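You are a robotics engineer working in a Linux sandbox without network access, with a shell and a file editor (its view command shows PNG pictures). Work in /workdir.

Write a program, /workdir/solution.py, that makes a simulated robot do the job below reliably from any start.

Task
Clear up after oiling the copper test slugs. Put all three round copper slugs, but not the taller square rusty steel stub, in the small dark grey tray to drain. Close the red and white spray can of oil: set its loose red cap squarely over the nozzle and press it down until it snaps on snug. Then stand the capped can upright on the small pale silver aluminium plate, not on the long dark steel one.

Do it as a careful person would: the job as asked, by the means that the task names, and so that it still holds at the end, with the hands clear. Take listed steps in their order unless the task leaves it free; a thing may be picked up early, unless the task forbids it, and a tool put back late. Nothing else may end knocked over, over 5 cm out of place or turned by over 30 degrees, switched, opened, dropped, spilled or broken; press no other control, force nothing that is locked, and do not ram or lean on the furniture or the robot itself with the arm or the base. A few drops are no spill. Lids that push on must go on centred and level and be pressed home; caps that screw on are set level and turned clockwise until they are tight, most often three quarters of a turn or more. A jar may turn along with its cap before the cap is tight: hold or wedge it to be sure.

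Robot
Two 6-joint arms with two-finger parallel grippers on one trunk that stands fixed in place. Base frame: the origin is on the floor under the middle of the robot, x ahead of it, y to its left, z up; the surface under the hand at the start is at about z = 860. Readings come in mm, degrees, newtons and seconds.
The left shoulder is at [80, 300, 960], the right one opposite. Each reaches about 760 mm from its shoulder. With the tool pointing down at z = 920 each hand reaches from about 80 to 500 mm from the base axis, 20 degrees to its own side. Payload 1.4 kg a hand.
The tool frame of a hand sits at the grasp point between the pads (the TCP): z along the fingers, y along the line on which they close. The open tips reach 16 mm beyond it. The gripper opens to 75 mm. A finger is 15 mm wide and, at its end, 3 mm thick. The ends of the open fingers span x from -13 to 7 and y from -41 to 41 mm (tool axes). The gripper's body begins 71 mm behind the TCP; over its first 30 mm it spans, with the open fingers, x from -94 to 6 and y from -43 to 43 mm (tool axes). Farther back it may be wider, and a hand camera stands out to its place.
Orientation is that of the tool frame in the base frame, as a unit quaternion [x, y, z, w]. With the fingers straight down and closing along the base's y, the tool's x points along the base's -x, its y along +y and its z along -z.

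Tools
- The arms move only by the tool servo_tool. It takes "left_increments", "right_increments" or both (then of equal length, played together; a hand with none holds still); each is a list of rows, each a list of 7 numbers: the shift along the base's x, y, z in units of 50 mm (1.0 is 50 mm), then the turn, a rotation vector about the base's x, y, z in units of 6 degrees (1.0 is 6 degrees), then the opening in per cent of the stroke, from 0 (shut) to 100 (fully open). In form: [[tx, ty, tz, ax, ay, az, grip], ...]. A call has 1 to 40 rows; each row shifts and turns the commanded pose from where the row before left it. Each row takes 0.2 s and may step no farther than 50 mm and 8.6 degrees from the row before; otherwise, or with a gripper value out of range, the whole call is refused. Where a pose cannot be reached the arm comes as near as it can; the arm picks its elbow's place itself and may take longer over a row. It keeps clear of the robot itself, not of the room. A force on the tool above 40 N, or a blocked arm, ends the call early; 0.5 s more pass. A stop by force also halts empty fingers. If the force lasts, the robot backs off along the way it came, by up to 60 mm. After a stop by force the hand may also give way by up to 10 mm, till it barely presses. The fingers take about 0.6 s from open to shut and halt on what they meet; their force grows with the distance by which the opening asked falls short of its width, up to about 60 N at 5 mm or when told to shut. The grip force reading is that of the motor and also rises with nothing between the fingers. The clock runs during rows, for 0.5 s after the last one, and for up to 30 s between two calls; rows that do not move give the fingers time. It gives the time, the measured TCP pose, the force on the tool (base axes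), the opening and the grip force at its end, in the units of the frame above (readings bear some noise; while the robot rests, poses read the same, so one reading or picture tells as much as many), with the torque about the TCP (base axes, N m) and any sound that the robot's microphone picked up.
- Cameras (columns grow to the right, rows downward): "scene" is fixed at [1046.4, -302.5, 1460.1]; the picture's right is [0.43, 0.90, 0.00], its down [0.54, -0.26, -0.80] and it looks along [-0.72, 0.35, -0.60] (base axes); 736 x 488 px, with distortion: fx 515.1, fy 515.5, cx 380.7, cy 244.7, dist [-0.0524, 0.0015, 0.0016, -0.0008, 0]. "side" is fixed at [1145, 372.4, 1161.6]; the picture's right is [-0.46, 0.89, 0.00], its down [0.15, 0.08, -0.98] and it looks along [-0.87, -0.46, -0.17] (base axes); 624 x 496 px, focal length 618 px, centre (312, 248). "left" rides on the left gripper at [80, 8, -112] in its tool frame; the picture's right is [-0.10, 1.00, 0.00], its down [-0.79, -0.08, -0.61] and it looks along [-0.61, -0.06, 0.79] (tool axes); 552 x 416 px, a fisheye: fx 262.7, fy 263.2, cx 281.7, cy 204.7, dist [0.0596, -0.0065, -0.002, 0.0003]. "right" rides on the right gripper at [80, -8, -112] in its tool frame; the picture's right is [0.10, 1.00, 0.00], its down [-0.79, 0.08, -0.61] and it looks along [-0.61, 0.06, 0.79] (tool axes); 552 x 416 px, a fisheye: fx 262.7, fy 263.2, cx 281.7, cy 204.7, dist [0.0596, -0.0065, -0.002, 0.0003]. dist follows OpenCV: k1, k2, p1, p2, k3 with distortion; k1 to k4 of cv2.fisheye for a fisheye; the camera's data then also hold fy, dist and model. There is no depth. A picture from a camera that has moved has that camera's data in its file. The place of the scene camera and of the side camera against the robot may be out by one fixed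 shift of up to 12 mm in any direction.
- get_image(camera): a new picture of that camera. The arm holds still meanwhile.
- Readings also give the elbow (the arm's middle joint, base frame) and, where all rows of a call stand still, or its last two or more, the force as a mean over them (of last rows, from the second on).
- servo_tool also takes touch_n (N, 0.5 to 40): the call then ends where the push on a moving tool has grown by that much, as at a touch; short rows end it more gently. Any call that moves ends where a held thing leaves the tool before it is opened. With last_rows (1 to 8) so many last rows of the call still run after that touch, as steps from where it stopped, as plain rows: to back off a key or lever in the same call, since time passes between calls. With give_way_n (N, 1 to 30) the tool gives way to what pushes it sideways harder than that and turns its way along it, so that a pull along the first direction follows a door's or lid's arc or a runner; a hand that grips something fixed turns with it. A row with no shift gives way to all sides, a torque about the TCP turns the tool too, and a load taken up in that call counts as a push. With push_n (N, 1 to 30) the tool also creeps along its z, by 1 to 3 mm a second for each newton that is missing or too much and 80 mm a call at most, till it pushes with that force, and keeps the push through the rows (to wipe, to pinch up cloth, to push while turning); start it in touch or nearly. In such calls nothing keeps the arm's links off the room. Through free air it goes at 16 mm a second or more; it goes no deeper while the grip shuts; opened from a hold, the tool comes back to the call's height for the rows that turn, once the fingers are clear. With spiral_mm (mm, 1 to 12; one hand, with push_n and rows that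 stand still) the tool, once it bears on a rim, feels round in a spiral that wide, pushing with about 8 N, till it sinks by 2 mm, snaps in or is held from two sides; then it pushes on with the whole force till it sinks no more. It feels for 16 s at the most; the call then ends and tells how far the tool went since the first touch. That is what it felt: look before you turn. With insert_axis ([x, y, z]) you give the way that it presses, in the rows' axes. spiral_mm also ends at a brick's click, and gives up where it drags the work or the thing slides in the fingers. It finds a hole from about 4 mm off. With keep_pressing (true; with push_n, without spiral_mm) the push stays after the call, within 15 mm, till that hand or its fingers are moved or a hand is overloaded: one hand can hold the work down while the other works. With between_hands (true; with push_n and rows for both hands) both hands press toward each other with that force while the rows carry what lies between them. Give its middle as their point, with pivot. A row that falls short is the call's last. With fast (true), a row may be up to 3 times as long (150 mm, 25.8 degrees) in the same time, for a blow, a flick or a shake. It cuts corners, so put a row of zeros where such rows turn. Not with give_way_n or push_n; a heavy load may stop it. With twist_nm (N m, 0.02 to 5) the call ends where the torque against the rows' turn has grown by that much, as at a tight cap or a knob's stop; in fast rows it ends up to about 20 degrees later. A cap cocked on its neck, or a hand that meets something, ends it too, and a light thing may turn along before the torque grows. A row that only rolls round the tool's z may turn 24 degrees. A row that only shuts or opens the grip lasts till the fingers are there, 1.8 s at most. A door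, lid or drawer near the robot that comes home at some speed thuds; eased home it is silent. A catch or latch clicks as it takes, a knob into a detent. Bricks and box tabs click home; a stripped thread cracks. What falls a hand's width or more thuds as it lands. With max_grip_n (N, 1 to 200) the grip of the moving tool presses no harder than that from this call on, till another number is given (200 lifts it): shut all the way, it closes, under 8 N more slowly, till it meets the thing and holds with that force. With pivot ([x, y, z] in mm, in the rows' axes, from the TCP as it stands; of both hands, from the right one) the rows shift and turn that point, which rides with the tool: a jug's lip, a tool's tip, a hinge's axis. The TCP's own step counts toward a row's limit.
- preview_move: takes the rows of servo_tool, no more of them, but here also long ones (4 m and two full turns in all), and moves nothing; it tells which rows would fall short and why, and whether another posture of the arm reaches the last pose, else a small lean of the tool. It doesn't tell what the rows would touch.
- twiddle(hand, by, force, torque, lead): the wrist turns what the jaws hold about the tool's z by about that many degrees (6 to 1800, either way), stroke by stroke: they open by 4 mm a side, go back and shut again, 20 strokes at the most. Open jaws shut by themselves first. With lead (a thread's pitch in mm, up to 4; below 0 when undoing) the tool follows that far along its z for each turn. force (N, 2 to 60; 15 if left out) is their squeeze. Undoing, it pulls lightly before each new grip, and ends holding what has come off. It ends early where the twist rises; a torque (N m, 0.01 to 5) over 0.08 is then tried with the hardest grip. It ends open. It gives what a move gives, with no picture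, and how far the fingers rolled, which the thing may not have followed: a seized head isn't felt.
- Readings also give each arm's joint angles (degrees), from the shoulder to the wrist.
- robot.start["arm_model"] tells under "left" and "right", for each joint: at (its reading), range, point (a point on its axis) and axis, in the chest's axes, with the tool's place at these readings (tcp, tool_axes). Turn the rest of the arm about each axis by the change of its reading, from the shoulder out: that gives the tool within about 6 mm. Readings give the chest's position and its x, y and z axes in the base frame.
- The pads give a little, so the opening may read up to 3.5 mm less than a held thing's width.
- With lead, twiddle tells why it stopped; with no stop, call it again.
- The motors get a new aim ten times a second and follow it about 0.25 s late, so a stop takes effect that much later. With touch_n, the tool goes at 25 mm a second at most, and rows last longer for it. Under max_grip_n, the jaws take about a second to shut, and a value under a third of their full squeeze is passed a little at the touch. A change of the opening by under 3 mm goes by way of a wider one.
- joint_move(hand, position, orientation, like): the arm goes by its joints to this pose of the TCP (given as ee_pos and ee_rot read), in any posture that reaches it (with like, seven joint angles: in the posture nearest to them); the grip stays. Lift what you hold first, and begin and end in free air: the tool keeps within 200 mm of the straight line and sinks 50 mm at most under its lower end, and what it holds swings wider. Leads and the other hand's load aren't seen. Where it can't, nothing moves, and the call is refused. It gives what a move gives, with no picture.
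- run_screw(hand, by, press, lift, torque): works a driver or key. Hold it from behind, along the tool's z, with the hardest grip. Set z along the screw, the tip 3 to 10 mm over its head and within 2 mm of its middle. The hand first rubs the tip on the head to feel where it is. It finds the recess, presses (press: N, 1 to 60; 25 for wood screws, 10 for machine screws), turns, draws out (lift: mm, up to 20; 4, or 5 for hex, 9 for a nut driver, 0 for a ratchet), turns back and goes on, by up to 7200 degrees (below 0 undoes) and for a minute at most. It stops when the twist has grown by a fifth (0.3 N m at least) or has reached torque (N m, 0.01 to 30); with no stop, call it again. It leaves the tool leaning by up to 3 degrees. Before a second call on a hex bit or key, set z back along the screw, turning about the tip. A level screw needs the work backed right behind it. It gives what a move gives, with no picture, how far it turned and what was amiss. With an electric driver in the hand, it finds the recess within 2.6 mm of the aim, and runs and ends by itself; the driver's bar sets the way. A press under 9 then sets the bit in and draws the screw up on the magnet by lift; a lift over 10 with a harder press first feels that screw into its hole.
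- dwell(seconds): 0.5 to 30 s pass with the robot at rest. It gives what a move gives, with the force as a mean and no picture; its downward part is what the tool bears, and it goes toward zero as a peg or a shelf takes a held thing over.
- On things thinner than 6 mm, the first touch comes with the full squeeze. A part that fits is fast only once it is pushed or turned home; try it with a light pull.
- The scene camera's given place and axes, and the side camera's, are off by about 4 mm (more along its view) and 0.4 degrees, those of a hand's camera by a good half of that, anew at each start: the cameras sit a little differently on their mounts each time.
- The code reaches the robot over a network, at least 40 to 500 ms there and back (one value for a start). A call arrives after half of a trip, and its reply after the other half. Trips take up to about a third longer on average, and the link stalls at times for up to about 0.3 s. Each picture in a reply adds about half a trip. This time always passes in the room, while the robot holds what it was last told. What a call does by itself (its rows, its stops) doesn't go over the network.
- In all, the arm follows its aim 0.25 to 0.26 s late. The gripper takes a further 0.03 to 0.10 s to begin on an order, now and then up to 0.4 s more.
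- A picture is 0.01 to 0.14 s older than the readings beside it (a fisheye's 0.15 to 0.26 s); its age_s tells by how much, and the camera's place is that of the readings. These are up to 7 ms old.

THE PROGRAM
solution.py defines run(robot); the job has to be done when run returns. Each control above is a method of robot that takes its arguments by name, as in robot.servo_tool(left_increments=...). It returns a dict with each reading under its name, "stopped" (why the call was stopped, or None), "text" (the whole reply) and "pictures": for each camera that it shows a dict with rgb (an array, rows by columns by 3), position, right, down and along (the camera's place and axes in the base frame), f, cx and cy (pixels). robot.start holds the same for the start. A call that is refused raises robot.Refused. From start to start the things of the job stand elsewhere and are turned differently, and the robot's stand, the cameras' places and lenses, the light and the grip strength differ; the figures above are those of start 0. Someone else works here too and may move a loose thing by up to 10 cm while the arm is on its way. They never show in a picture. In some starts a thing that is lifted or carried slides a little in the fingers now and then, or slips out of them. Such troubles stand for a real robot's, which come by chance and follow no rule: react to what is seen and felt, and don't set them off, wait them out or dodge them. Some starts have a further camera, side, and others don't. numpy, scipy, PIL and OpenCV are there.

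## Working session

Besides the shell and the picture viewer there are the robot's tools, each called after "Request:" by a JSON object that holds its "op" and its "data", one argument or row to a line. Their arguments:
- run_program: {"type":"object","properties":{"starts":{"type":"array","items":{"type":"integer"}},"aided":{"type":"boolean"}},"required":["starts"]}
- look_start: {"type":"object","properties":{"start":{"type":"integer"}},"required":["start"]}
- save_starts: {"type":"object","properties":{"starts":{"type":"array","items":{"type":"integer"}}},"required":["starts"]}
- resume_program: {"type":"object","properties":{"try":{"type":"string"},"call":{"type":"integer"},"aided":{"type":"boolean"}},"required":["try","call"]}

Start 0 reads:
clock: 0.0
left_ee_pos: [398.3, 297.1, 886.1]
left_ee_rot: [0.005, 1.0, -0.004, 0.003]
left_force: [-0.6, 0.4, 0.5]
left_torque: [-0.01, -0.01, 0.01]
left_opening: 75.1
left_finger_force: 0.1
left_joint angles: [0.3, 26.6, 0.0, 93.2, 59.8, 89.6, -0.3]
left_elbow: [197.2, 300.1, 1193.0]
right_ee_pos: [396.2, -302.4, 884.7]
right_ee_rot: [-0.001, 1.0, -0.003, -0.001]
right_force: [0.6, -0.3, -1.0]
right_torque: [0.0, -0.01, -0.01]
right_opening: 75.0
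right_finger_force: 0.0
right_joint angles: [-0.2, 26.7, 0.0, 93.4, 60.0, 90.3, -0.3]
right_elbow: [199.4, -300.8, 1197.4]
chest position: [-0.0, 0.2, 960.0]
chest axes: [[1.0, 0.0, 0.0], [0.0, 1.0, 0.0], [0.0, 0.0, 1.0]]
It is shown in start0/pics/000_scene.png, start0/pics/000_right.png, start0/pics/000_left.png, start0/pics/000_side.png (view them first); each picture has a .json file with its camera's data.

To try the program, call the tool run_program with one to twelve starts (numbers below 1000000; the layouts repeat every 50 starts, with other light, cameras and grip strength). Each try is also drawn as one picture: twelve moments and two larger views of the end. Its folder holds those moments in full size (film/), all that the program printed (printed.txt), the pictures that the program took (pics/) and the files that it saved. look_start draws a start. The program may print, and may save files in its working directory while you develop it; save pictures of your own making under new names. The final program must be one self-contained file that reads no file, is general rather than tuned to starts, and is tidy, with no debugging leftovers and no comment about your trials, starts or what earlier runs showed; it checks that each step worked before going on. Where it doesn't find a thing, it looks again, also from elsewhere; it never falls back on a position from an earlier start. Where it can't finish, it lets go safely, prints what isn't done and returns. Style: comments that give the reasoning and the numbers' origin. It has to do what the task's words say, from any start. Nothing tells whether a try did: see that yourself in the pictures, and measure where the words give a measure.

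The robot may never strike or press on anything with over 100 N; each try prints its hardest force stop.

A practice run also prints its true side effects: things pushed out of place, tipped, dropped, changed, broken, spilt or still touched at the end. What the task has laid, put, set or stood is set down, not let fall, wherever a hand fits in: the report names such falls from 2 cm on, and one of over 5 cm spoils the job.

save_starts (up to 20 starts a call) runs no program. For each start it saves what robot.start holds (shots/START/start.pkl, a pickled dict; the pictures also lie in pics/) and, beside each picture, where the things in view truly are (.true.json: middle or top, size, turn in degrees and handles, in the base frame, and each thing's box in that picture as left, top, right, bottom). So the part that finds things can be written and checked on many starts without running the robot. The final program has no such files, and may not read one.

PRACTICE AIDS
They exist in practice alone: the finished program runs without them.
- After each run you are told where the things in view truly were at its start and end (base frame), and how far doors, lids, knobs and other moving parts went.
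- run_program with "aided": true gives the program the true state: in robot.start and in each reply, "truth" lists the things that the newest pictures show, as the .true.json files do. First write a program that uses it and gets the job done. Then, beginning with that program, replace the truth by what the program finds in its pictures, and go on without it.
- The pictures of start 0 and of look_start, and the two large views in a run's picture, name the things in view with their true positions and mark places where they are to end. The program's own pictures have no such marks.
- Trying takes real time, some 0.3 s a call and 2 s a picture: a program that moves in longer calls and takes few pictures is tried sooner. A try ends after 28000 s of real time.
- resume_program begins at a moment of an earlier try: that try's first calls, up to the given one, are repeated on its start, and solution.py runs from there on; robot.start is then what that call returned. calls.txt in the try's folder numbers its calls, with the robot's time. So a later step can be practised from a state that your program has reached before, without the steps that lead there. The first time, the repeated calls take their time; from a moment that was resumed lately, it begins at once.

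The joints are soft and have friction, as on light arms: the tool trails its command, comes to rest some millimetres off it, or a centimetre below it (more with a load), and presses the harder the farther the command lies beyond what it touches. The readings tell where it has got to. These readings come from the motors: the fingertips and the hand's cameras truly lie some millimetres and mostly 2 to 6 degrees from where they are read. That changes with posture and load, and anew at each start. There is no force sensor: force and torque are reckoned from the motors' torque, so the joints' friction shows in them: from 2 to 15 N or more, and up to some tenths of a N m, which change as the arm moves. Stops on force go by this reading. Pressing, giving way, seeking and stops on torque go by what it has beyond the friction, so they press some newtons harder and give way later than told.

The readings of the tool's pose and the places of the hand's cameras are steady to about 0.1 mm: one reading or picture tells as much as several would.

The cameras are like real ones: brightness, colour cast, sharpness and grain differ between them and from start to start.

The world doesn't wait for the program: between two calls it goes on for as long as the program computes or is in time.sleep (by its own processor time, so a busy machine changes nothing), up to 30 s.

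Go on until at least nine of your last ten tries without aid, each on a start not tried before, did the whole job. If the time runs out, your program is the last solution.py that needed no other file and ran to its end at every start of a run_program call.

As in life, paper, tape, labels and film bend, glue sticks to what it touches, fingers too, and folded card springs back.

```bash
cd /workdir; ls -laR . | head -60; cat start0/pics/*.json; nproc; python3 -V; pip list 2>/dev/null | head -50
```

```text
.:
total 16
drwxr-xr-x  4 agent agent 4096 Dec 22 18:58 .
drwxr-xr-x 22 root  root  4096 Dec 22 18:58 ..
drwxr-xr-x  2 agent agent 4096 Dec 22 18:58 pics
drwxr-xr-x  3 agent agent 4096 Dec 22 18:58 start0

./pics:
total 8
drwxr-xr-x 2 agent agent 4096 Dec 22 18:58 .
drwxr-xr-x 4 agent agent 4096 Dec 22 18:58 ..

./start0:
total 12
drwxr-xr-x 3 agent agent 4096 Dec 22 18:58 .
drwxr-xr-x 4 agent agent 4096 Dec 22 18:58 ..
drwxr-xr-x 2 agent agent 4096 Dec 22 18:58 pics

./start0/pics:
total 1432
drwxr-xr-x 2 agent agent   4096 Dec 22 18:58 .
drwxr-xr-x 3 agent agent   4096 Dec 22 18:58 ..
-rw-r--r-- 1 agent agent    272 Jan  1  1970 000_left.json
-rw-r--r-- 1 agent agent 294296 Jan  1  1970 000_left.png
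-rw-r--r-- 1 agent agent    273 Jan  1  1970 000_right.json
-rw-r--r-- 1 agent agent 272596 Jan  1  1970 000_right.png
-rw-r--r-- 1 agent agent    276 Jan  1  1970 000_scene.json
-rw-r--r-- 1 agent agent 463006 Jan  1  1970 000_scene.png
-rw-r--r-- 1 agent agent    197 Jan  1  1970 000_side.json
-rw-r--r-- 1 agent agent 401714 Jan  1  1970 000_side.png
{"position": [317.6, 308.6, 996.0], "right": [0.1083, 0.9941, -0.0049], "down": [0.7818, -0.082, 0.6182], "along": [0.6141, -0.0708, -0.7861], "f": 262.7, "cx": 281.7, "cy": 204.7, "fy": 263.2, "dist": [0.0596, -0.0065, -0.002, 0.0003], "model": "fisheye", "age_s": 0.201}{"position": [317.3, -309.4, 997.6], "right": [-0.0988, 0.9951, -0.0038], "down": [0.7881, 0.0805, 0.6102], "along": [0.6075, 0.0573, -0.7922], "f": 262.7, "cx": 281.7, "cy": 204.7, "fy": 263.2, "dist": [0.0596, -0.0065, -0.002, 0.0003], "model": "fisheye", "age_s": 0.189}{"position": [1046.4, -302.5, 1460.1], "right": [0.4346, 0.9006, 0.0], "down": [0.5365, -0.2589, -0.8032], "along": [-0.7234, 0.3491, -0.5957], "f": 515.1, "cx": 380.7, "cy": 244.7, "fy": 515.5, "dist": [-0.0524, 0.0015, 0.0016, -0.0008, 0], "model": "radial", "age_s": 0.035}{"position": [1145.0, 372.4, 1161.6], "right": [-0.4629, 0.8864, 0.0], "down": [0.1549, 0.0809, -0.9846], "along": [-0.8728, -0.4558, -0.1748], "f": 617.9, "cx": 312.0, "cy": 248.0, "age_s": 0.038}2
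Python 3.13.15
```

View /workdir/start0/pics/000_scene.png

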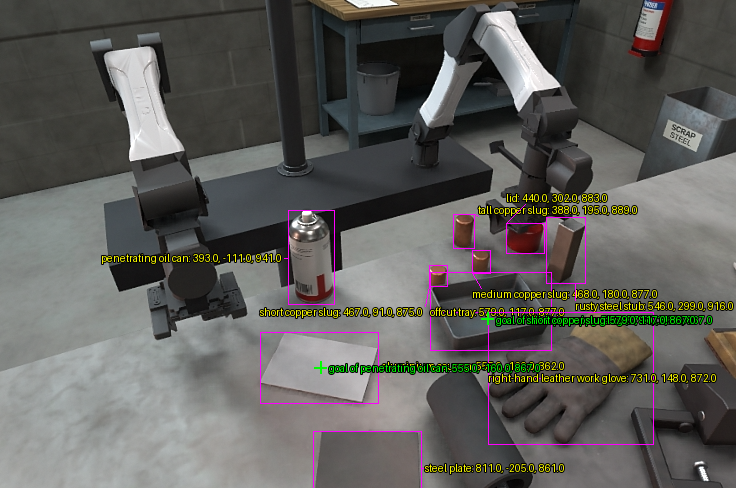

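View /workdir/start0/pics/000_right.png

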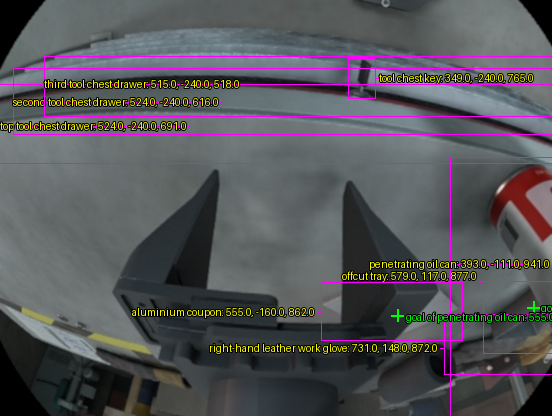

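View /workdir/start0/pics/000_left.png

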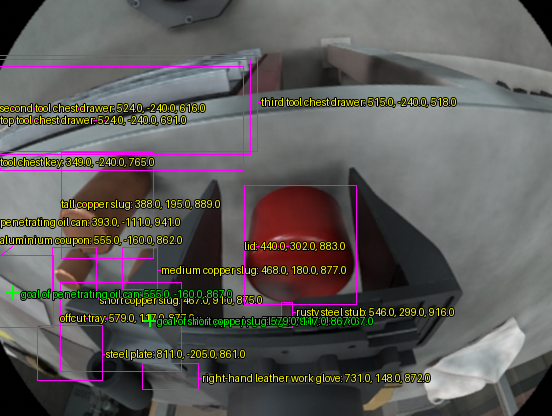

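View /workdir/start0/pics/000_side.png

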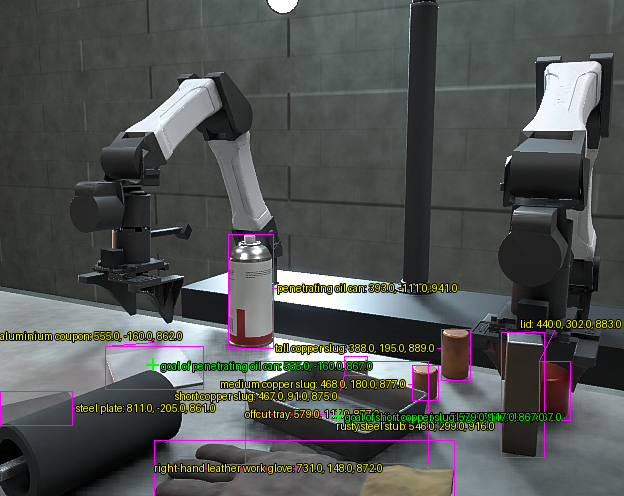

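Request:
{"op": "save_starts", "data": {
  "starts": [0,1,2,3,4,5,6,7,8,9,10,11,12,13,14,15,16,17,18,19]
}}

```text
shots/0: start.pkl, pics/000_scene.true.json, pics/000_right.true.json, pics/000_left.true.json, pics/000_side.true.json
shots/1: start.pkl, pics/000_scene.true.json, pics/000_right.true.json, pics/000_left.true.json, pics/000_side.true.json
shots/2: start.pkl, pics/000_scene.true.json, pics/000_right.true.json, pics/000_left.true.json, pics/000_side.true.json
shots/3: start.pkl, pics/000_scene.true.json, pics/000_right.true.json, pics/000_left.true.json, pics/000_side.true.json
shots/4: start.pkl, pics/000_scene.true.json, pics/000_right.true.json, pics/000_left.true.json, pics/000_side.true.json
shots/5: start.pkl, pics/000_scene.true.json, pics/000_right.true.json, pics/000_left.true.json, pics/000_side.true.json
shots/6: start.pkl, pics/000_scene.true.json, pics/000_right.true.json, pics/000_left.true.json, pics/000_side.true.json
shots/7: start.pkl, pics/000_scene.true.json, pics/000_right.true.json, pics/000_left.true.json, pics/000_side.true.json
shots/8: start.pkl, pics/000_scene.true.json, pics/000_right.true.json, pics/000_left.true.json, pics/000_side.true.json
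shots/9: start.pkl, pics/000_scene.true.json, pics/000_right.true.json, pics/000_left.true.json, pics/000_side.true.json
shots/10: start.pkl, pics/000_scene.true.json, pics/000_right.true.json, pics/000_left.true.json, pics/000_side.true.json
shots/11: start.pkl, pics/000_scene.true.json, pics/000_right.true.json, pics/000_left.true.json, pics/000_side.true.json
shots/12: start.pkl, pics/000_scene.true.json, pics/000_right.true.json, pics/000_left.true.json, pics/000_side.true.json
shots/13: start.pkl, pics/000_scene.true.json, pics/000_right.true.json, pics/000_left.true.json, pics/000_side.true.json
shots/14: start.pkl, pics/000_scene.true.json, pics/000_right.true.json, pics/000_left.true.json, pics/000_side.true.json
shots/15: start.pkl, pics/000_scene.true.json, pics/000_right.true.json, pics/000_left.true.json, pics/000_side.true.json
shots/16: start.pkl, pics/000_scene.true.json, pics/000_right.true.json, pics/000_left.true.json, pics/000_side.true.json
shots/17: start.pkl, pics/000_scene.true.json, pics/000_right.true.json, pics/000_left.true.json, pics/000_side.true.json
shots/18: start.pkl, pics/000_scene.true.json, pics/000_right.true.json, pics/000_left.true.json, pics/000_side.true.json
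shots/19: start.pkl, pics/000_scene.true.json, pics/000_right.true.json, pics/000_left.true.json, pics/000_side.true.json
```

```bash
cd /workdir; ls shots/0 shots/0/pics; cat shots/0/pics/000_scene.true.json; echo; cat shots/0/pics/000_left.true.json; python3 -c "
import pickle
d=pickle.load(open('shots/0/start.pkl','rb'))
for k,v in d.items():
    if k=='pictures':
        for c,p in v.items(): print(c,{a:(b if a!='rgb' else b.shape) for a,b in p.items()})
    else: print(k,':',v)
"; python3 -c "import cv2,scipy,numpy,PIL;print(cv2.__version__,scipy.__version__,numpy.__version__,PIL.__version__)"; python3 -c "import matplotlib" ; python3 -c "import sklearn"; python3 -c "import torch"; free -g; which gcc g++
```

```text
shots/0:
pics
start.pkl

shots/0/pics:
000_left.json
000_left.png
000_left.true.json
000_right.json
000_right.png
000_right.true.json
000_scene.json
000_scene.png
000_scene.true.json
000_side.json
000_side.png
000_side.true.json
{"time_s": 0.0, "things": [{"name": "tall copper slug", "centre": [388.0, 195.0, 889.0], "size": [34.0, 34.0, 58.0], "yaw": -179.0, "tilt": 0, "foot_top_z": [860.0, 918.0], "box": [453, 214, 474, 248]}, {"name": "offcut tray", "centre": [579.0, 117.0, 877.0], "size": [160.0, 120.0, 35.0], "yaw": -102.0, "tilt": 0, "foot_top_z": [860.0, 895.0], "box": [430, 272, 551, 350]}, {"name": "medium copper slug", "centre": [468.0, 180.0, 877.0], "size": [29.0, 29.0, 34.0], "yaw": 175.0, "tilt": 0, "foot_top_z": [860.0, 894.0], "box": [472, 250, 490, 273]}, {"name": "short copper slug", "centre": [467.0, 91.0, 875.0], "size": [29.0, 29.0, 30.0], "yaw": -137.0, "tilt": 0, "foot_top_z": [860.0, 890.0], "box": [429, 265, 447, 286]}, {"name": "lid", "centre": [440.0, 302.0, 883.0], "size": [66.0, 66.0, 46.0], "yaw": -90.0, "tilt": 0, "foot_top_z":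 [860.0, 905.0], "box": [506, 223, 544, 253]}, {"name": "penetrating oil can", "centre": [393.0, -111.0, 941.0], "size": [66.0, 66.0, 162.0], "yaw": -84.0, "tilt": 0, "foot_top_z": [860.0, 1021.0], "box": [288, 210, 334, 304]}, {"name": "aluminium coupon", "centre": [555.0, -160.0, 862.0], "size": [150.0, 100.0, 4.0], "yaw": -128.0, "tilt": 0, "foot_top_z": [860.0, 864.0], "box": [260, 332, 378, 403]}, {"name": "tool chest key", "centre": [349.0, -240.0, 765.0], "handles": [[347.0, -240.0, 765.0]], "moves": "turns", "axis": [1.0, 0.0, 0.0], "pivot": [367.0, -240.0, 765.0], "now": 0.0, "shut_open": [0.0, 90.0]}, {"name": "rusty steel stub", "centre": [546.0, 299.0, 916.0], "size": [32.0, 32.0, 112.0], "yaw": -80.0, "tilt": 0, "foot_top_z": [860.0, 972.0], "box": [546, 217, 585, 283]}, {"name": "top tool chest drawer", "centre": [524.0, -240.0, 691.0], "handles": [[347.0, -240.0, 731.0]], "moves": "slides", "axis": [-1.0, 0.0, 0.0], "now": 0.0, "shut_open": [0.0, 380.0]}, {"name": "second tool chest drawer", "centre": [524.0, -240.0, 616.0], "handles": [[347.0, -240.0, 656.0]], "moves": "slides", "axis": [-1.0, 0.0, 0.0], "now": 0.0, "shut_open": [0.0, 380.0]}, {"name": "right-hand leather work glove", "centre": [731.0, 148.0, 872.0], "corners": [[811.0, 73.0, 868.0], [764.0, 262.0, 871.0], [660.0, 253.0, 872.0], [697.0, 39.0, 866.0]], "top_z": 893.0, "box": [488, 312, 653, 444]}, {"name": "third tool chest drawer", "centre": [515.0, -240.0, 518.0], "handles": [[347.0, -240.0, 581.0]], "moves": "slides", "axis": [-1.0, 0.0, 0.0], "now": 0.0, "shut_open": [0.0, 380.0]}, {"name": "steel plate", "centre": [811.0, -205.0, 861.0], "size": [280.0, 125.0, 3.0], "yaw": -27.0, "tilt": 0, "foot_top_z": [860.0, 863.0], "box": [313, 431, 421, 506]}]}
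{"time_s": 0.0, "things": [{"name": "tall copper slug", "centre": [388.0, 195.0, 889.0], "size": [34.0, 34.0, 58.0], "yaw": -179.0, "tilt": 0, "foot_top_z": [860.0, 918.0], "box": [61, 152, 153, 258]}, {"name": "offcut tray", "centre": [579.0, 117.0, 877.0], "size": [160.0, 120.0, 35.0], "yaw": -102.0, "tilt": 0, "foot_top_z": [860.0, 895.0], "box": [60, 282, 181, 371]}, {"name": "medium copper slug", "centre": [468.0, 180.0, 877.0], "size": [29.0, 29.0, 34.0], "yaw": 175.0, "tilt": 0, "foot_top_z": [860.0, 894.0], "box": [122, 247, 157, 289]}, {"name": "short copper slug", "centre": [467.0, 91.0, 875.0], "size": [29.0, 29.0, 30.0], "yaw": -137.0, "tilt": 0, "foot_top_z": [860.0, 890.0], "box": [52, 247, 96, 295]}, {"name": "lid", "centre": [440.0, 302.0, 883.0], "size": [66.0, 66.0, 46.0], "yaw": -90.0, "tilt": 0, "foot_top_z": [860.0, 905.0], "box": [244, 185, 356, 304]}, {"name": "penetrating oil can", "centre": [393.0, -111.0, 941.0], "size": [66.0, 66.0, 162.0], "yaw": -84.0, "tilt": 0, "foot_top_z": [860.0, 1021.0], "box": [-35, 204, -22, 243]}, {"name": "aluminium coupon", "centre": [555.0, -160.0, 862.0], "size": [150.0, 100.0, 4.0], "yaw": -128.0, "tilt": 0, "foot_top_z": [860.0, 864.0], "box": [-28, 255, 53, 327]}, {"name": "tool chest key", "centre": [349.0, -240.0, 765.0], "handles": [[347.0, -240.0, 765.0]], "moves": "turns", "axis": [1.0, 0.0, 0.0], "pivot": [367.0, -240.0, 765.0], "now": 0.0, "shut_open": [0.0, 90.0], "box": [-34, 157, -28, 172]}, {"name": "rusty steel stub", "centre": [546.0, 299.0, 916.0], "size": [32.0, 32.0, 112.0], "yaw": -80.0, "tilt": 0, "foot_top_z": [860.0, 972.0], "box": [281, 302, 292, 327]}, {"name": "top tool chest drawer", "centre": [524.0, -240.0, 691.0], "handles": [[347.0, -240.0, 731.0]], "moves": "slides", "axis": [-1.0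, 0.0, 0.0], "now": 0.0, "shut_open": [0.0, 380.0], "box": [-34, 66, 243, 170]}, {"name": "second tool chest drawer", "centre": [524.0, -240.0, 616.0], "handles": [[347.0, -240.0, 656.0]], "moves": "slides", "axis": [-1.0, 0.0, 0.0], "now": 0.0, "shut_open": [0.0, 380.0], "box": [-32, 59, 250, 154]}, {"name": "right-hand leather work glove", "centre": [731.0, 148.0, 872.0], "corners": [[811.0, 73.0, 868.0], [764.0, 262.0, 871.0], [660.0, 253.0, 872.0], [697.0, 39.0, 866.0]], "top_z": 893.0, "box": [142, 363, 198, 389]}, {"name": "third tool chest drawer", "centre": [515.0, -240.0, 518.0], "handles": [[347.0, -240.0, 581.0]], "moves": "slides", "axis": [-1.0, 0.0, 0.0], "now": 0.0, "shut_open": [0.0, 380.0], "box": [-32, 55, 257, 151]}, {"name": "steel plate", "centre": [811.0, -205.0, 861.0], "size": [280.0, 125.0, 3.0], "yaw": -27.0, "tilt": 0, "foot_top_z": [860.0, 863.0], "box": [37, 325, 102, 380]}]}stopped : None
text : clock: 0.0
left_ee_pos: [398.3, 297.1, 886.1]
left_ee_rot: [0.005, 1.0, -0.004, 0.003]
left_force: [-0.6, 0.4, 0.5]
left_torque: [-0.01, -0.01, 0.01]
left_opening: 75.1
left_finger_force: 0.1
left_joint angles: [0.3, 26.6, 0.0, 93.2, 59.8, 89.6, -0.3]
left_elbow: [197.2, 300.1, 1193.0]
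right_ee_pos: [396.2, -302.4, 884.7]
right_ee_rot: [-0.001, 1.0, -0.003, -0.001]
right_force: [0.6, -0.3, -1.0]
right_torque: [0.0, -0.01, -0.01]
right_opening: 75.0
right_finger_force: 0.0
right_joint angles: [-0.2, 26.7, 0.0, 93.4, 60.0, 90.3, -0.3]
right_elbow: [199.4, -300.8, 1197.4]
chest position: [-0.0, 0.2, 960.0]
chest axes: [[1.0, 0.0, 0.0], [0.0, 1.0, 0.0], [0.0, 0.0, 1.0]]
clock : 0.0
left_ee_pos : [398.3, 297.1, 886.1]
left_ee_rot : [0.005, 1.0, -0.004, 0.003]
left_force : [-0.6, 0.4, 0.5]
left_torque : [-0.01, -0.01, 0.01]
left_opening : 75.1
left_finger_force : 0.1
left_joint angles : [0.3, 26.6, 0.0, 93.2, 59.8, 89.6, -0.3]
left_elbow : [197.2, 300.1, 1193.0]
right_ee_pos : [396.2, -302.4, 884.7]
right_ee_rot : [-0.001, 1.0, -0.003, -0.001]
right_force : [0.6, -0.3, -1.0]
right_torque : [0.0, -0.01, -0.01]
right_opening : 75.0
right_finger_force : 0.0
right_joint angles : [-0.2, 26.7, 0.0, 93.4, 60.0, 90.3, -0.3]
right_elbow : [199.4, -300.8, 1197.4]
chest position : [-0.0, 0.2, 960.0]
chest axes : [[1.0, 0.0, 0.0], [0.0, 1.0, 0.0], [0.0, 0.0, 1.0]]
scene {'position': array([1046.4, -302.5, 1460.1]), 'right': array([0.4346, 0.9006, 0.    ]), 'down': array([ 0.5365, -0.2589, -0.8032]), 'along': array([-0.7234,  0.3491, -0.5957]), 'f': 515.1, 'cx': 380.7, 'cy': 244.7, 'fy': 515.5, 'dist': array([-0.0524,  0.0015,  0.0016, -0.0008,  0.    ]), 'model': 'radial', 'age_s': 0.035, 'rgb': (488, 736, 3)}
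right {'position': array([ 317.3, -309.4,  997.6]), 'right': array([-0.0988,  0.9951, -0.0038]), 'down': array([0.7881, 0.0805, 0.6102]), 'along': array([ 0.6075,  0.0573, -0.7922]), 'f': 262.7, 'cx': 281.7, 'cy': 204.7, 'fy': 263.2, 'dist': array([ 0.0596, -0.0065, -0.002 ,  0.0003]), 'model': 'fisheye', 'age_s': 0.189, 'rgb': (416, 552, 3)}
left {'position': array([317.6, 308.6, 996. ]), 'right': array([ 0.1083,  0.9941, -0.0049]), 'down': array([ 0.7818, -0.082 ,  0.6182]), 'along': array([ 0.6141, -0.0708, -0.7861]), 'f': 262.7, 'cx': 281.7, 'cy': 204.7, 'fy': 263.2, 'dist': array([ 0.0596, -0.0065, -0.002 ,  0.0003]), 'model': 'fisheye', 'age_s': 0.201, 'rgb': (416, 552, 3)}
side {'position': array([1145. ,  372.4, 1161.6]), 'right': array([-0.4629,  0.8864,  0.    ]), 'down': array([ 0.1549,  0.0809, -0.9846]), 'along': array([-0.8728, -0.4558, -0.1748]), 'f': 617.9, 'cx': 312.0, 'cy': 248.0, 'age_s': 0.038, 'rgb': (496, 624, 3)}
arm_model : {'left': {'at': [0.32, 26.58, 0.0, 93.22, 59.79, 89.61, -0.29], 'range': [[-148.0, 173.0], [-88.0, 118.0], [0.0, 0.0], [2.0, 175.0], [-88.0, 88.0], [2.0, 178.0], [-118.0, 118.0]], 'point': [[60.0, 300.0, -40.9], [80.0, 299.9, 0.0], [80.0, 299.9, 0.0], [198.1, 299.2, 236.1], [440.5, 297.8, 166.4], [480.6, 297.6, 92.7], [441.3, 297.6, 57.1]], 'axis': [[0.0, 0.0, -1.0], [0.0056, 1.0, 0.0], [0.0, 0.0, 0.0], [0.0056, 1.0, 0.0], [0.0056, 1.0, 0.0], [1.0, -0.0056, 0.0072], [-0.0071, 0.0069, 1.0]], 'slides': [False, False, False, False, False, False, False], 'tcp': [398.3, 297.2, -74.2], 'tool_axes': [[-0.9999, 0.0106, -0.0072], [0.0107, 0.9999, -0.0068], [0.0071, -0.0069, -1.0]]}, 'right': {'at': [-0.21, 26.69, 0.0, 93.42, 59.99, 90.32, -0.31], 'range': [[-148.0, 173.0], [-88.0, 118.0], [0.0, 0.0], [2.0, 175.0], [-88.0, 88.0], [2.0, 178.0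], [-118.0, 118.0]], 'point': [[60.0, -300.0, -40.9], [80.0, -300.0, 0.0], [80.0, -300.0, 0.0], [198.6, -300.5, 235.9], [440.6, -301.3, 164.9], [480.0, -301.5, 90.8], [440.4, -301.6, 55.6]], 'axis': [[0.0, 0.0, 1.0], [0.0036, 1.0, 0.0], [0.0, 0.0, 0.0], [0.0036, 1.0, 0.0], [0.0036, 1.0, 0.0], [-1.0, 0.0036, 0.0017], [-0.0017, -0.0055, -1.0]], 'slides': [False, False, False, False, False, False, False], 'tcp': [396.2, -302.4, -75.3], 'tool_axes': [[-1.0, -0.0018, 0.0017], [-0.0018, 1.0, -0.0055], [-0.0017, -0.0055, -1.0]]}}
4.12.0 1.16.1 2.3.5 12.3.0
               total        used        free      shared  buff/cache   available
Mem:               3           0           3           0           0           3
Swap:              0           0           0Traceback (most recent call last):
  File "<string>", line 1, in <module>
    import matplotlib
ModuleNotFoundError: No module named 'matplotlib'
Traceback (most recent call last):
  File "<string>", line 1, in <module>
    import sklearn
ModuleNotFoundError: No module named 'sklearn'
Traceback (most recent call last):
  File "<string>", line 1, in <module>
    import torch
ModuleNotFoundError: No module named 'torch'
which: no gcc in (/usr/local/sbin:/usr/local/bin:/usr/sbin:/usr/bin:/sbin:/bin)
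which: no g++ in (/usr/local/sbin:/usr/local/bin:/usr/sbin:/usr/bin:/sbin:/bin)
```

Request:
{"op": "save_starts", "data": {
  "starts": [20,21,22,23,24,25,26,27,28,29,30,31,32,33,34,35,36,37,38,39]
}}

```text
shots/20: start.pkl, pics/000_scene.true.json, pics/000_right.true.json, pics/000_left.true.json, pics/000_side.true.json
shots/21: start.pkl, pics/000_scene.true.json, pics/000_right.true.json, pics/000_left.true.json, pics/000_side.true.json
shots/22: start.pkl, pics/000_scene.true.json, pics/000_right.true.json, pics/000_left.true.json, pics/000_side.true.json
shots/23: start.pkl, pics/000_scene.true.json, pics/000_right.true.json, pics/000_left.true.json, pics/000_side.true.json
shots/24: start.pkl, pics/000_scene.true.json, pics/000_right.true.json, pics/000_left.true.json, pics/000_side.true.json
shots/25: start.pkl, pics/000_scene.true.json, pics/000_right.true.json, pics/000_left.true.json, pics/000_side.true.json
shots/26: start.pkl, pics/000_scene.true.json, pics/000_right.true.json, pics/000_left.true.json, pics/000_side.true.json
shots/27: start.pkl, pics/000_scene.true.json, pics/000_right.true.json, pics/000_left.true.json, pics/000_side.true.json
shots/28: start.pkl, pics/000_scene.true.json, pics/000_right.true.json, pics/000_left.true.json, pics/000_side.true.json
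shots/29: start.pkl, pics/000_scene.true.json, pics/000_right.true.json, pics/000_left.true.json, pics/000_side.true.json
shots/30: start.pkl, pics/000_scene.true.json, pics/000_right.true.json, pics/000_left.true.json, pics/000_side.true.json
shots/31: start.pkl, pics/000_scene.true.json, pics/000_right.true.json, pics/000_left.true.json, pics/000_side.true.json
shots/32: start.pkl, pics/000_scene.true.json, pics/000_right.true.json, pics/000_left.true.json, pics/000_side.true.json
shots/33: start.pkl, pics/000_scene.true.json, pics/000_right.true.json, pics/000_left.true.json, pics/000_side.true.json
shots/34: start.pkl, pics/000_scene.true.json, pics/000_right.true.json, pics/000_left.true.json, pics/000_side.true.json
shots/35: start.pkl, pics/000_scene.true.json, pics/000_right.true.json, pics/000_left.true.json, pics/000_side.true.json
shots/36: start.pkl, pics/000_scene.true.json, pics/000_right.true.json, pics/000_left.true.json, pics/000_side.true.json
shots/37: start.pkl, pics/000_scene.true.json, pics/000_right.true.json, pics/000_left.true.json, pics/000_side.true.json
shots/38: start.pkl, pics/000_scene.true.json, pics/000_right.true.json, pics/000_left.true.json, pics/000_side.true.json
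shots/39: start.pkl, pics/000_scene.true.json, pics/000_right.true.json, pics/000_left.true.json, pics/000_side.true.json
```

```bash
cd /workdir; mkdir -p dev view; cat > dev/common.py <<'E'
import pickle, json, glob, os, numpy as np, cv2
def load(s):
    return pickle.load(open(f'/workdir/shots/{s}/start.pkl','rb'))
def truth(s):
    T={}
    for f in glob.glob(f'/workdir/shots/{s}/pics/*.true.json'):
        for t in json.load(open(f))['things']:
            T.setdefault(t['name'],t)
    return T
def starts():
    return sorted(int(os.path.basename(p)) for p in glob.glob('/workdir/shots/*'))
def sheet(ims,cols,path,scale=1):
    h=max(i.shape[0] for i in ims); w=max(i.shape[1] for i in ims)
    rows=(len(ims)+cols-1)//cols
    S=np.zeros((rows*h,cols*w,3),np.uint8)
    for k,i in enumerate(ims):
        S[k//cols*h:k//cols*h+i.shape[0],k%cols*w:k%cols*w+i.shape[1]]=i
    if scale!=1: S=cv2.resize(S,None,fx=scale,fy=scale,interpolation=cv2.INTER_AREA if scale<1 else cv2.INTER_CUBIC)
    cv2.imwrite(path,S[...,::-1])
E
cd dev; python3 -c "
from common import *
names=set()
for s in starts():
    d=load(s);T=truth(s);names|=set(T)
    p=d['pictures']
    print(s,'side' in p,p['scene']['position'],p['scene']['rgb'].shape,p['scene']['f'],p['left']['rgb'].shape,p['left']['f'],p['left'].get('model'),d['left_ee_pos'],d['right_ee_pos'],d['chest position'])
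print(names)
for s in starts():
    T=truth(s)
    o=str(s)
    for n in ['tall copper slug','medium copper slug','short copper slug','lid','penetrating oil can','rusty steel stub','offcut tray','aluminium coupon','steel plate']:
        t=T.get(n)
        o+=' | '+n[:5]+' '+(('%d,%d'%tuple(t['centre'][:2])+(' y%d'%t['yaw'] if n[0] in 'oa' or n=='steel plate' else '')) if t else 'NONE')
    print(o)
for n in sorted(names):
    print(n,len([1 for s in starts() if n in truth(s)]),sorted(set(tuple(truth(s)[n].get('size',[]))+tuple(truth(s)[n].get('foot_top_z',[])[:1]) for s in starts() if n in truth(s))))
"
```

```text
0 True [1046.4 -302.5 1460.1] (488, 736, 3) 515.1 (416, 552, 3) 262.7 fisheye [398.3, 297.1, 886.1] [396.2, -302.4, 884.7] [-0.0, 0.2, 960.0]
1 True [ 705.  -516.1 1754. ] (488, 736, 3) 444.7 (416, 552, 3) 262.7 fisheye [393.2, 300.5, 887.8] [398.2, -300.9, 884.9] [0.1, 0.1, 959.9]
2 True [ 906.   317.6 1647.3] (488, 736, 3) 634.2 (416, 552, 3) 262.7 fisheye [398.8, 300.6, 886.1] [397.1, -303.4, 885.1] [0.0, 0.0, 960.0]
3 True [ 754.6  392.4 1726.2] (488, 736, 3) 634.2 (416, 552, 3) 262.7 fisheye [398.1, 297.3, 886.2] [399.2, -303.2, 885.6] [-0.0, 0.1, 960.2]
4 True [ 571.7 -581.2 1665.5] (488, 736, 3) 494.1 (416, 552, 3) 262.7 fisheye [396.7, 299.7, 884.9] [397.5, -297.2, 884.0] [0.0, 0.1, 959.9]
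5 True [1103.2  758.4 1704.9] (488, 736, 3) 634.2 (416, 552, 3) 262.7 fisheye [397.7, 301.0, 886.3] [398.2, -299.5, 884.4] [-0.1, -0.0, 960.1]
6 True [ 863.1 -269.2 1700.1] (488, 736, 3) 498.7 (416, 552, 3) 262.7 fisheye [399.2, 297.2, 886.0] [397.7, -297.4, 885.1] [0.1, 0.1, 959.9]
7 True [1095.6  -36.  1510.7] (488, 736, 3) 552.5 (416, 552, 3) 262.7 fisheye [399.1, 301.2, 886.4] [399.4, -297.2, 885.3] [-0.0, -0.2, 960.1]
8 True [ 634.1  455.7 1730.6] (488, 736, 3) 621.7 (416, 552, 3) 262.7 fisheye [397.6, 303.3, 885.5] [305.7, -300.2, 884.5] [0.1, -0.0, 960.1]
9 True [ 903.2 -519.4 1640.2] (488, 736, 3) 454.3 (416, 552, 3) 262.7 fisheye [393.6, 300.4, 892.9] [396.8, -300.0, 884.6] [-0.0, 0.2, 959.8]
10 True [1109.5 -147.5 1543.7] (488, 736, 3) 532.7 (416, 552, 3) 262.7 fisheye [398.0, 302.9, 885.4] [397.3, -301.8, 884.4] [0.1, -0.0, 960.0]
11 True [ 902.3  590.4 1528.7] (488, 736, 3) 634.2 (416, 552, 3) 262.7 fisheye [393.9, 301.3, 892.4] [399.1, -299.7, 884.3] [0.0, 0.1, 960.1]
12 True [ 233.5 -459.5 1644.2] (488, 736, 3) 451.8 (416, 552, 3) 262.7 fisheye [306.4, 297.9, 885.0] [397.6, -303.2, 884.5] [0.0, 0.1, 960.1]
13 True [ 167.   404.4 1672.4] (488, 736, 3) 616.9 (416, 552, 3) 262.7 fisheye [397.3, 301.3, 885.3] [398.0, -302.5, 884.3] [-0.2, 0.1, 960.1]
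14 True [ 815.4  333.7 1722.4] (488, 736, 3) 634.2 (416, 552, 3) 262.7 fisheye [399.2, 301.3, 884.7] [305.4, -302.5, 884.2] [-0.1, -0.0, 959.9]
15 True [ 898.4 -278.3 1679.2] (488, 736, 3) 460.5 (416, 552, 3) 262.7 fisheye [397.7, 303.1, 885.8] [397.4, -302.9, 884.3] [0.0, 0.1, 960.1]
16 True [ 886.6  565.9 1502.3] (488, 736, 3) 603.5 (416, 552, 3) 262.7 fisheye [397.3, 299.2, 885.6] [397.5, -297.9, 884.4] [-0.0, -0.1, 960.2]
17 True [1067.2  740.4 1752. ] (488, 736, 3) 634.2 (416, 552, 3) 262.7 fisheye [396.8, 299.6, 885.3] [398.0, -298.5, 884.4] [-0.1, -0.0, 959.8]
18 True [ 911.   500.  1594.6] (488, 736, 3) 634.2 (416, 552, 3) 262.7 fisheye [399.1, 299.6, 884.8] [394.1, -302.5, 884.2] [0.0, 0.0, 960.0]
19 True [ 990.9 -396.8 1474.7] (488, 736, 3) 502.2 (416, 552, 3) 262.7 fisheye [398.3, 302.8, 886.8] [399.5, -297.1, 885.2] [-0.1, 0.1, 959.8]
20 True [ 801.4  452.8 1584.3] (488, 736, 3) 634.2 (416, 552, 3) 262.7 fisheye [397.7, 298.7, 884.4] [305.8, -299.9, 884.1] [-0.2, -0.1, 960.0]
21 True [1026.5   93.7 1613.1] (488, 736, 3) 599.9 (416, 552, 3) 262.7 fisheye [397.8, 297.3, 885.9] [397.0, -300.3, 884.2] [-0.0, 0.0, 960.0]
22 True [ 695.1 -442.1 1659.1] (488, 736, 3) 468.6 (416, 552, 3) 262.7 fisheye [400.5, 303.0, 891.0] [398.6, -299.4, 885.5] [-0.1, 0.1, 960.1]
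23 True [ 438.1  483.7 1757.8] (488, 736, 3) 623.6 (416, 552, 3) 262.7 fisheye [396.9, 303.4, 885.5] [306.6, -302.4, 884.5] [0.0, 0.1, 960.0]
24 True [1071.7  359.4 1588.7] (488, 736, 3) 634.2 (416, 552, 3) 262.7 fisheye [397.4, 302.8, 884.6] [398.7, -302.9, 884.3] [0.1, 0.1, 959.9]
25 True [1088.4   -4.4 1574.8] (488, 736, 3) 550.5 (416, 552, 3) 262.7 fisheye [396.4, 300.6, 885.6] [397.7, -301.1, 884.8] [0.1, 0.0, 960.0]
26 True [ 835.9  262.2 1702. ] (488, 736, 3) 634.2 (416, 552, 3) 262.7 fisheye [397.4, 299.2, 884.8] [378.7, -409.4, 881.6] [0.1, 0.0, 960.1]
27 True [1079.3 -428.3 1902.1] (488, 736, 3) 634.2 (416, 552, 3) 262.7 fisheye [394.1, 300.5, 892.0] [395.2, -301.0, 885.8] [-0.0, 0.0, 959.9]
28 True [ 780.1  394.5 1731.8] (488, 736, 3) 634.2 (416, 552, 3) 262.7 fisheye [397.5, 302.8, 885.1] [397.2, -301.4, 884.4] [0.2, -0.0, 960.0]
29 True [ 571.8 -471.9 1658. ] (488, 736, 3) 477.1 (416, 552, 3) 262.7 fisheye [306.5, 300.8, 885.5] [397.9, -300.6, 885.0] [0.0, -0.0, 960.0]
30 True [ 117.3 -450.2 1691.4] (488, 736, 3) 570.1 (416, 552, 3) 262.7 fisheye [398.2, 299.7, 885.5] [396.9, -300.6, 884.5] [0.1, -0.1, 960.0]
31 True [ 506.2 -481.8 1698.6] (488, 736, 3) 482.7 (416, 552, 3) 262.7 fisheye [307.0, 299.3, 885.8] [397.3, -299.4, 885.0] [0.0, -0.1, 960.1]
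32 True [ 120.4 -415.8 1612.3] (488, 736, 3) 634.2 (416, 552, 3) 262.7 fisheye [397.1, 301.4, 884.7] [397.6, -300.7, 883.4] [-0.1, -0.0, 960.0]
33 True [ 779.1  589.4 1453.1] (488, 736, 3) 586.0 (416, 552, 3) 262.7 fisheye [398.0, 299.2, 884.8] [397.0, -301.9, 884.5] [0.1, 0.0, 960.0]
34 True [1033.6 -183.8 1515.3] (488, 736, 3) 533.3 (416, 552, 3) 262.7 fisheye [397.7, 299.6, 886.0] [397.1, -297.9, 884.9] [0.0, -0.0, 960.1]
35 True [ 909.3  592.6 1477.9] (488, 736, 3) 634.2 (416, 552, 3) 262.7 fisheye [396.3, 301.9, 884.9] [394.3, -297.5, 884.8] [0.1, -0.1, 960.1]
36 True [ 738.6 -411.8 1712.6] (488, 736, 3) 468.0 (416, 552, 3) 262.7 fisheye [396.8, 301.0, 885.1] [306.3, -302.6, 884.6] [-0.0, 0.0, 960.0]
37 True [ 640.3 -483.1 1608.4] (488, 736, 3) 542.3 (416, 552, 3) 262.7 fisheye [305.7, 300.2, 886.2] [397.9, -299.8, 885.7] [-0.0, -0.2, 960.0]
38 True [1316.  -936.5 1874. ] (488, 736, 3) 634.2 (416, 552, 3) 262.7 fisheye [302.7, 302.0, 890.4] [399.1, -302.5, 885.2] [0.0, -0.2, 960.0]
39 True [1109.7  171.8 1548.3] (488, 736, 3) 634.2 (416, 552, 3) 262.7 fisheye [398.2, 300.3, 886.8] [302.9, -299.6, 884.3] [-0.0, 0.2, 960.0]
{'top tool chest drawer', 'tool chest key', 'aluminium coupon', 'medium copper slug', 'penetrating oil can', 'steel plate', 'rusty steel stub', 'short copper slug', 'sanding drum', 'third tool chest drawer', 'right-hand leather work glove', 'tall copper slug', 'lid', 'offcut tray', 'second tool chest drawer', 'sanding block'}
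0 | tall  388,195 | mediu 468,180 | short 467,91 | lid 440,302 | penet 393,-111 | rusty 546,299 | offcu 579,117 y-102 | alumi 555,-160 y-128 | steel 811,-205 y-27
1 | tall  556,109 | mediu 551,-43 | short 481,28 | lid 540,192 | penet 517,-140 | rusty 646,190 | offcu 656,-11 y84 | alumi 652,-291 y146 | steel NONE
2 | tall  413,37 | mediu 425,-69 | short 430,-19 | lid 440,134 | penet 402,-171 | rusty 546,132 | offcu 574,-92 y85 | alumi 511,-351 y5 | steel 811,-372 y-27
3 | tall  598,96 | mediu 430,2 | short 481,27 | lid 490,182 | penet 450,-131 | rusty 596,179 | offcu 633,-49 y-119 | alumi 604,-242 y-104 | steel NONE
4 | tall  584,35 | mediu 533,13 | short 645,82 | lid 590,193 | penet 563,-120 | rusty 696,191 | offcu 710,-70 y72 | alumi 656,-248 y107 | steel NONE
5 | tall  495,110 | mediu 488,-24 | short 427,-53 | lid 490,174 | penet 463,-132 | rusty 596,171 | offcu 607,-21 y-109 | alumi 581,-296 y-28 | steel NONE
6 | tall  458,-11 | mediu 483,89 | short 422,60 | lid 440,202 | penet 391,-102 | rusty 546,200 | offcu 550,-28 y-90 | alumi 537,-257 y-96 | steel 811,-304 y-27
7 | tall  629,234 | mediu 441,50 | short 447,263 | lid 490,339 | penet 499,-68 | rusty 596,337 | offcu 574,120 y-80 | alumi 620,-21 y0 | steel NONE
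8 | tall  440,124 | mediu 483,76 | short 452,-23 | lid 490,215 | penet 449,-219 | rusty 596,213 | offcu 597,61 y83 | alumi 601,-192 y-133 | steel NONE
9 | tall  588,79 | mediu 492,-68 | short 540,26 | lid 540,192 | penet 520,-201 | rusty 646,190 | offcu 650,-38 y-90 | alumi 650,-271 y-28 | steel NONE
10 | tall  486,187 | mediu 429,131 | short 496,-16 | lid 490,269 | penet 465,-102 | rusty 596,266 | offcu 587,111 y-96 | alumi 619,-186 y63 | steel NONE
11 | tall  655,134 | mediu 536,102 | short 542,24 | lid 540,228 | penet 522,-166 | rusty 646,226 | offcu 687,-42 y113 | alumi 686,-225 y72 | steel NONE
12 | tall  462,232 | mediu 465,55 | short 453,157 | lid 490,330 | penet 490,-76 | rusty 596,328 | offcu 576,196 y-92 | alumi 609,-95 y82 | steel NONE
13 | tall  664,58 | mediu 535,-44 | short 517,95 | lid 540,166 | penet 503,-140 | rusty 646,164 | offcu 703,-135 y-86 | alumi 608,-266 y0 | steel NONE
14 | tall  504,59 | mediu 432,-14 | short 506,-36 | lid 490,134 | penet 468,-209 | rusty 596,132 | offcu 620,-136 y-82 | alumi 573,-297 y-98 | steel NONE
15 | tall  449,173 | mediu 487,73 | short 428,104 | lid 490,299 | penet 490,-68 | rusty 596,297 | offcu 615,99 y64 | alumi 627,-161 y106 | steel NONE
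16 | tall  553,117 | mediu 611,140 | short 607,91 | lid 590,266 | penet 543,-99 | rusty 696,264 | offcu 700,36 y-90 | alumi 656,-182 y108 | steel NONE
17 | tall  531,101 | mediu 429,90 | short 493,30 | lid 490,188 | penet 481,-46 | rusty 596,185 | offcu 600,-42 y-90 | alumi 580,-259 y-136 | steel NONE
18 | tall  642,137 | mediu 478,83 | short 530,42 | lid 540,221 | penet 489,-71 | rusty 646,218 | offcu 648,4 y94 | alumi 647,-265 y-175 | steel NONE
19 | tall  448,110 | mediu 431,23 | short 485,59 | lid 490,243 | penet 452,-89 | rusty 596,241 | offcu 614,37 y90 | alumi 610,-148 y9 | steel NONE
20 | tall  407,109 | mediu 456,-144 | short 389,-138 | lid 440,177 | penet 448,-243 | rusty 546,175 | offcu 560,-32 y10 | alumi 570,-183 y0 | steel NONE
21 | tall  554,186 | mediu 438,183 | short 453,113 | lid 490,293 | penet 456,1 | rusty 596,291 | offcu 635,67 y89 | alumi 609,-136 y57 | steel NONE
22 | tall  585,191 | mediu 486,39 | short 467,138 | lid 490,272 | penet 482,-97 | rusty 596,270 | offcu 594,70 y88 | alumi 615,-148 y82 | steel NONE
23 | tall  540,28 | mediu 504,-60 | short 426,-35 | lid 490,124 | penet 449,-221 | rusty 596,121 | offcu 642,-143 y10 | alumi 618,-301 y-43 | steel NONE
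24 | tall  494,91 | mediu 538,-75 | short 520,-134 | lid 540,173 | penet 553,-201 | rusty 646,170 | offcu 673,36 y76 | alumi 690,-257 y98 | steel NONE
25 | tall  430,177 | mediu 492,-11 | short 427,-24 | lid 490,285 | penet 459,-98 | rusty 596,283 | offcu 617,81 y-82 | alumi 616,-158 y-126 | steel NONE
26 | tall  426,-68 | mediu 486,14 | short 389,-137 | lid 440,133 | penet 395,-286 | rusty 546,130 | offcu 587,-92 y179 | alumi 565,-262 y-69 | steel 811,-374 y-27
27 | tall  578,112 | mediu 435,27 | short 374,115 | lid 440,191 | penet 437,-103 | rusty 546,189 | offcu 583,-32 y-180 | alumi 477,-236 y-20 | steel 811,-315 y-27
28 | tall  490,27 | mediu 601,-18 | short 431,10 | lid 490,191 | penet 461,-122 | rusty 596,189 | offcu 606,-143 y-95 | alumi 582,-303 y147 | steel NONE
29 | tall  424,226 | mediu 444,34 | short 382,131 | lid 440,310 | penet 403,-77 | rusty 546,307 | offcu 549,182 y2 | alumi 562,-113 y60 | steel 811,-197 y-27
30 | tall  490,76 | mediu 544,-22 | short 553,64 | lid 540,188 | penet 513,-149 | rusty 646,186 | offcu 671,-77 y-5 | alumi 653,-245 y141 | steel NONE
31 | tall  494,169 | mediu 383,26 | short 445,131 | lid 440,288 | penet 426,-44 | rusty 546,285 | offcu 590,68 y88 | alumi 565,-189 y2 | steel 811,-219 y-27
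32 | tall  488,191 | mediu 435,131 | short 497,-12 | lid 490,269 | penet 475,-113 | rusty 596,267 | offcu 613,80 y-74 | alumi 620,-91 y0 | steel NONE
33 | tall  503,123 | mediu 505,72 | short 440,96 | lid 490,271 | penet 480,-29 | rusty 596,269 | offcu 618,95 y-102 | alumi 520,-177 y-136 | steel NONE
34 | tall  494,117 | mediu 438,44 | short 425,111 | lid 490,268 | penet 445,-32 | rusty 596,266 | offcu 600,38 y-90 | alumi 555,-154 y-162 | steel NONE
35 | tall  566,77 | mediu 488,41 | short 431,5 | lid 490,181 | penet 474,-133 | rusty 596,179 | offcu 614,-94 y-99 | alumi 635,-262 y-108 | steel NONE
36 | tall  611,57 | mediu 480,25 | short 452,-42 | lid 490,138 | penet 457,-210 | rusty 596,136 | offcu 577,-76 y180 | alumi 620,-222 y0 | steel NONE
37 | tall  529,228 | mediu 448,111 | short 400,212 | lid 440,311 | penet 440,-106 | rusty 546,309 | offcu 568,92 y87 | alumi 570,-49 y0 | steel 811,-196 y-27
38 | tall  413,132 | mediu 395,-11 | short 491,119 | lid 440,257 | penet 458,-177 | rusty 546,255 | offcu 551,-16 y175 | alumi 573,-156 y-91 | steel 811,-250 y-27
39 | tall  442,-48 | mediu 525,-202 | short 454,-174 | lid 490,117 | penet 481,-276 | rusty 596,115 | offcu 602,-73 y-2 | alumi 647,-218 y0 | steel NONE
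aluminium coupon 40 [(150.0, 100.0, 4.0, 860.0)]
lid 40 [(66.0, 66.0, 46.0, 860.0)]
medium copper slug 40 [(29.0, 29.0, 34.0, 860.0)]
offcut tray 40 [(160.0, 120.0, 35.0, 860.0)]
penetrating oil can 40 [(66.0, 66.0, 162.0, 860.0)]
right-hand leather work glove 30 [()]
rusty steel stub 40 [(32.0, 32.0, 112.0, 860.0)]
sanding block 1 [(120.0, 68.0, 50.0, 860.0)]
sanding drum 11 [(163.0, 71.0, 71.0, 860.0)]
second tool chest drawer 40 [()]
short copper slug 40 [(29.0, 29.0, 30.0, 860.0)]
steel plate 9 [(280.0, 125.0, 3.0, 860.0)]
tall copper slug 40 [(34.0, 34.0, 58.0, 860.0)]
third tool chest drawer 37 [()]
tool chest key 40 [()]
top tool chest drawer 40 [()]
```

```bash
cd /workdir/dev; python3 -c "
from common import *
for k in range(0,40,6):
    ims=[]
    for s in range(k,min(k+6,40)):
        im=load(s)['pictures']['scene']['rgb'].copy()
        cv2.putText(im,str(s),(5,25),0,0.9,(255,255,0),2);ims.append(im)
    sheet(ims,2,f'../view/scene{k}.png')
"
```

```text
(no output)
```

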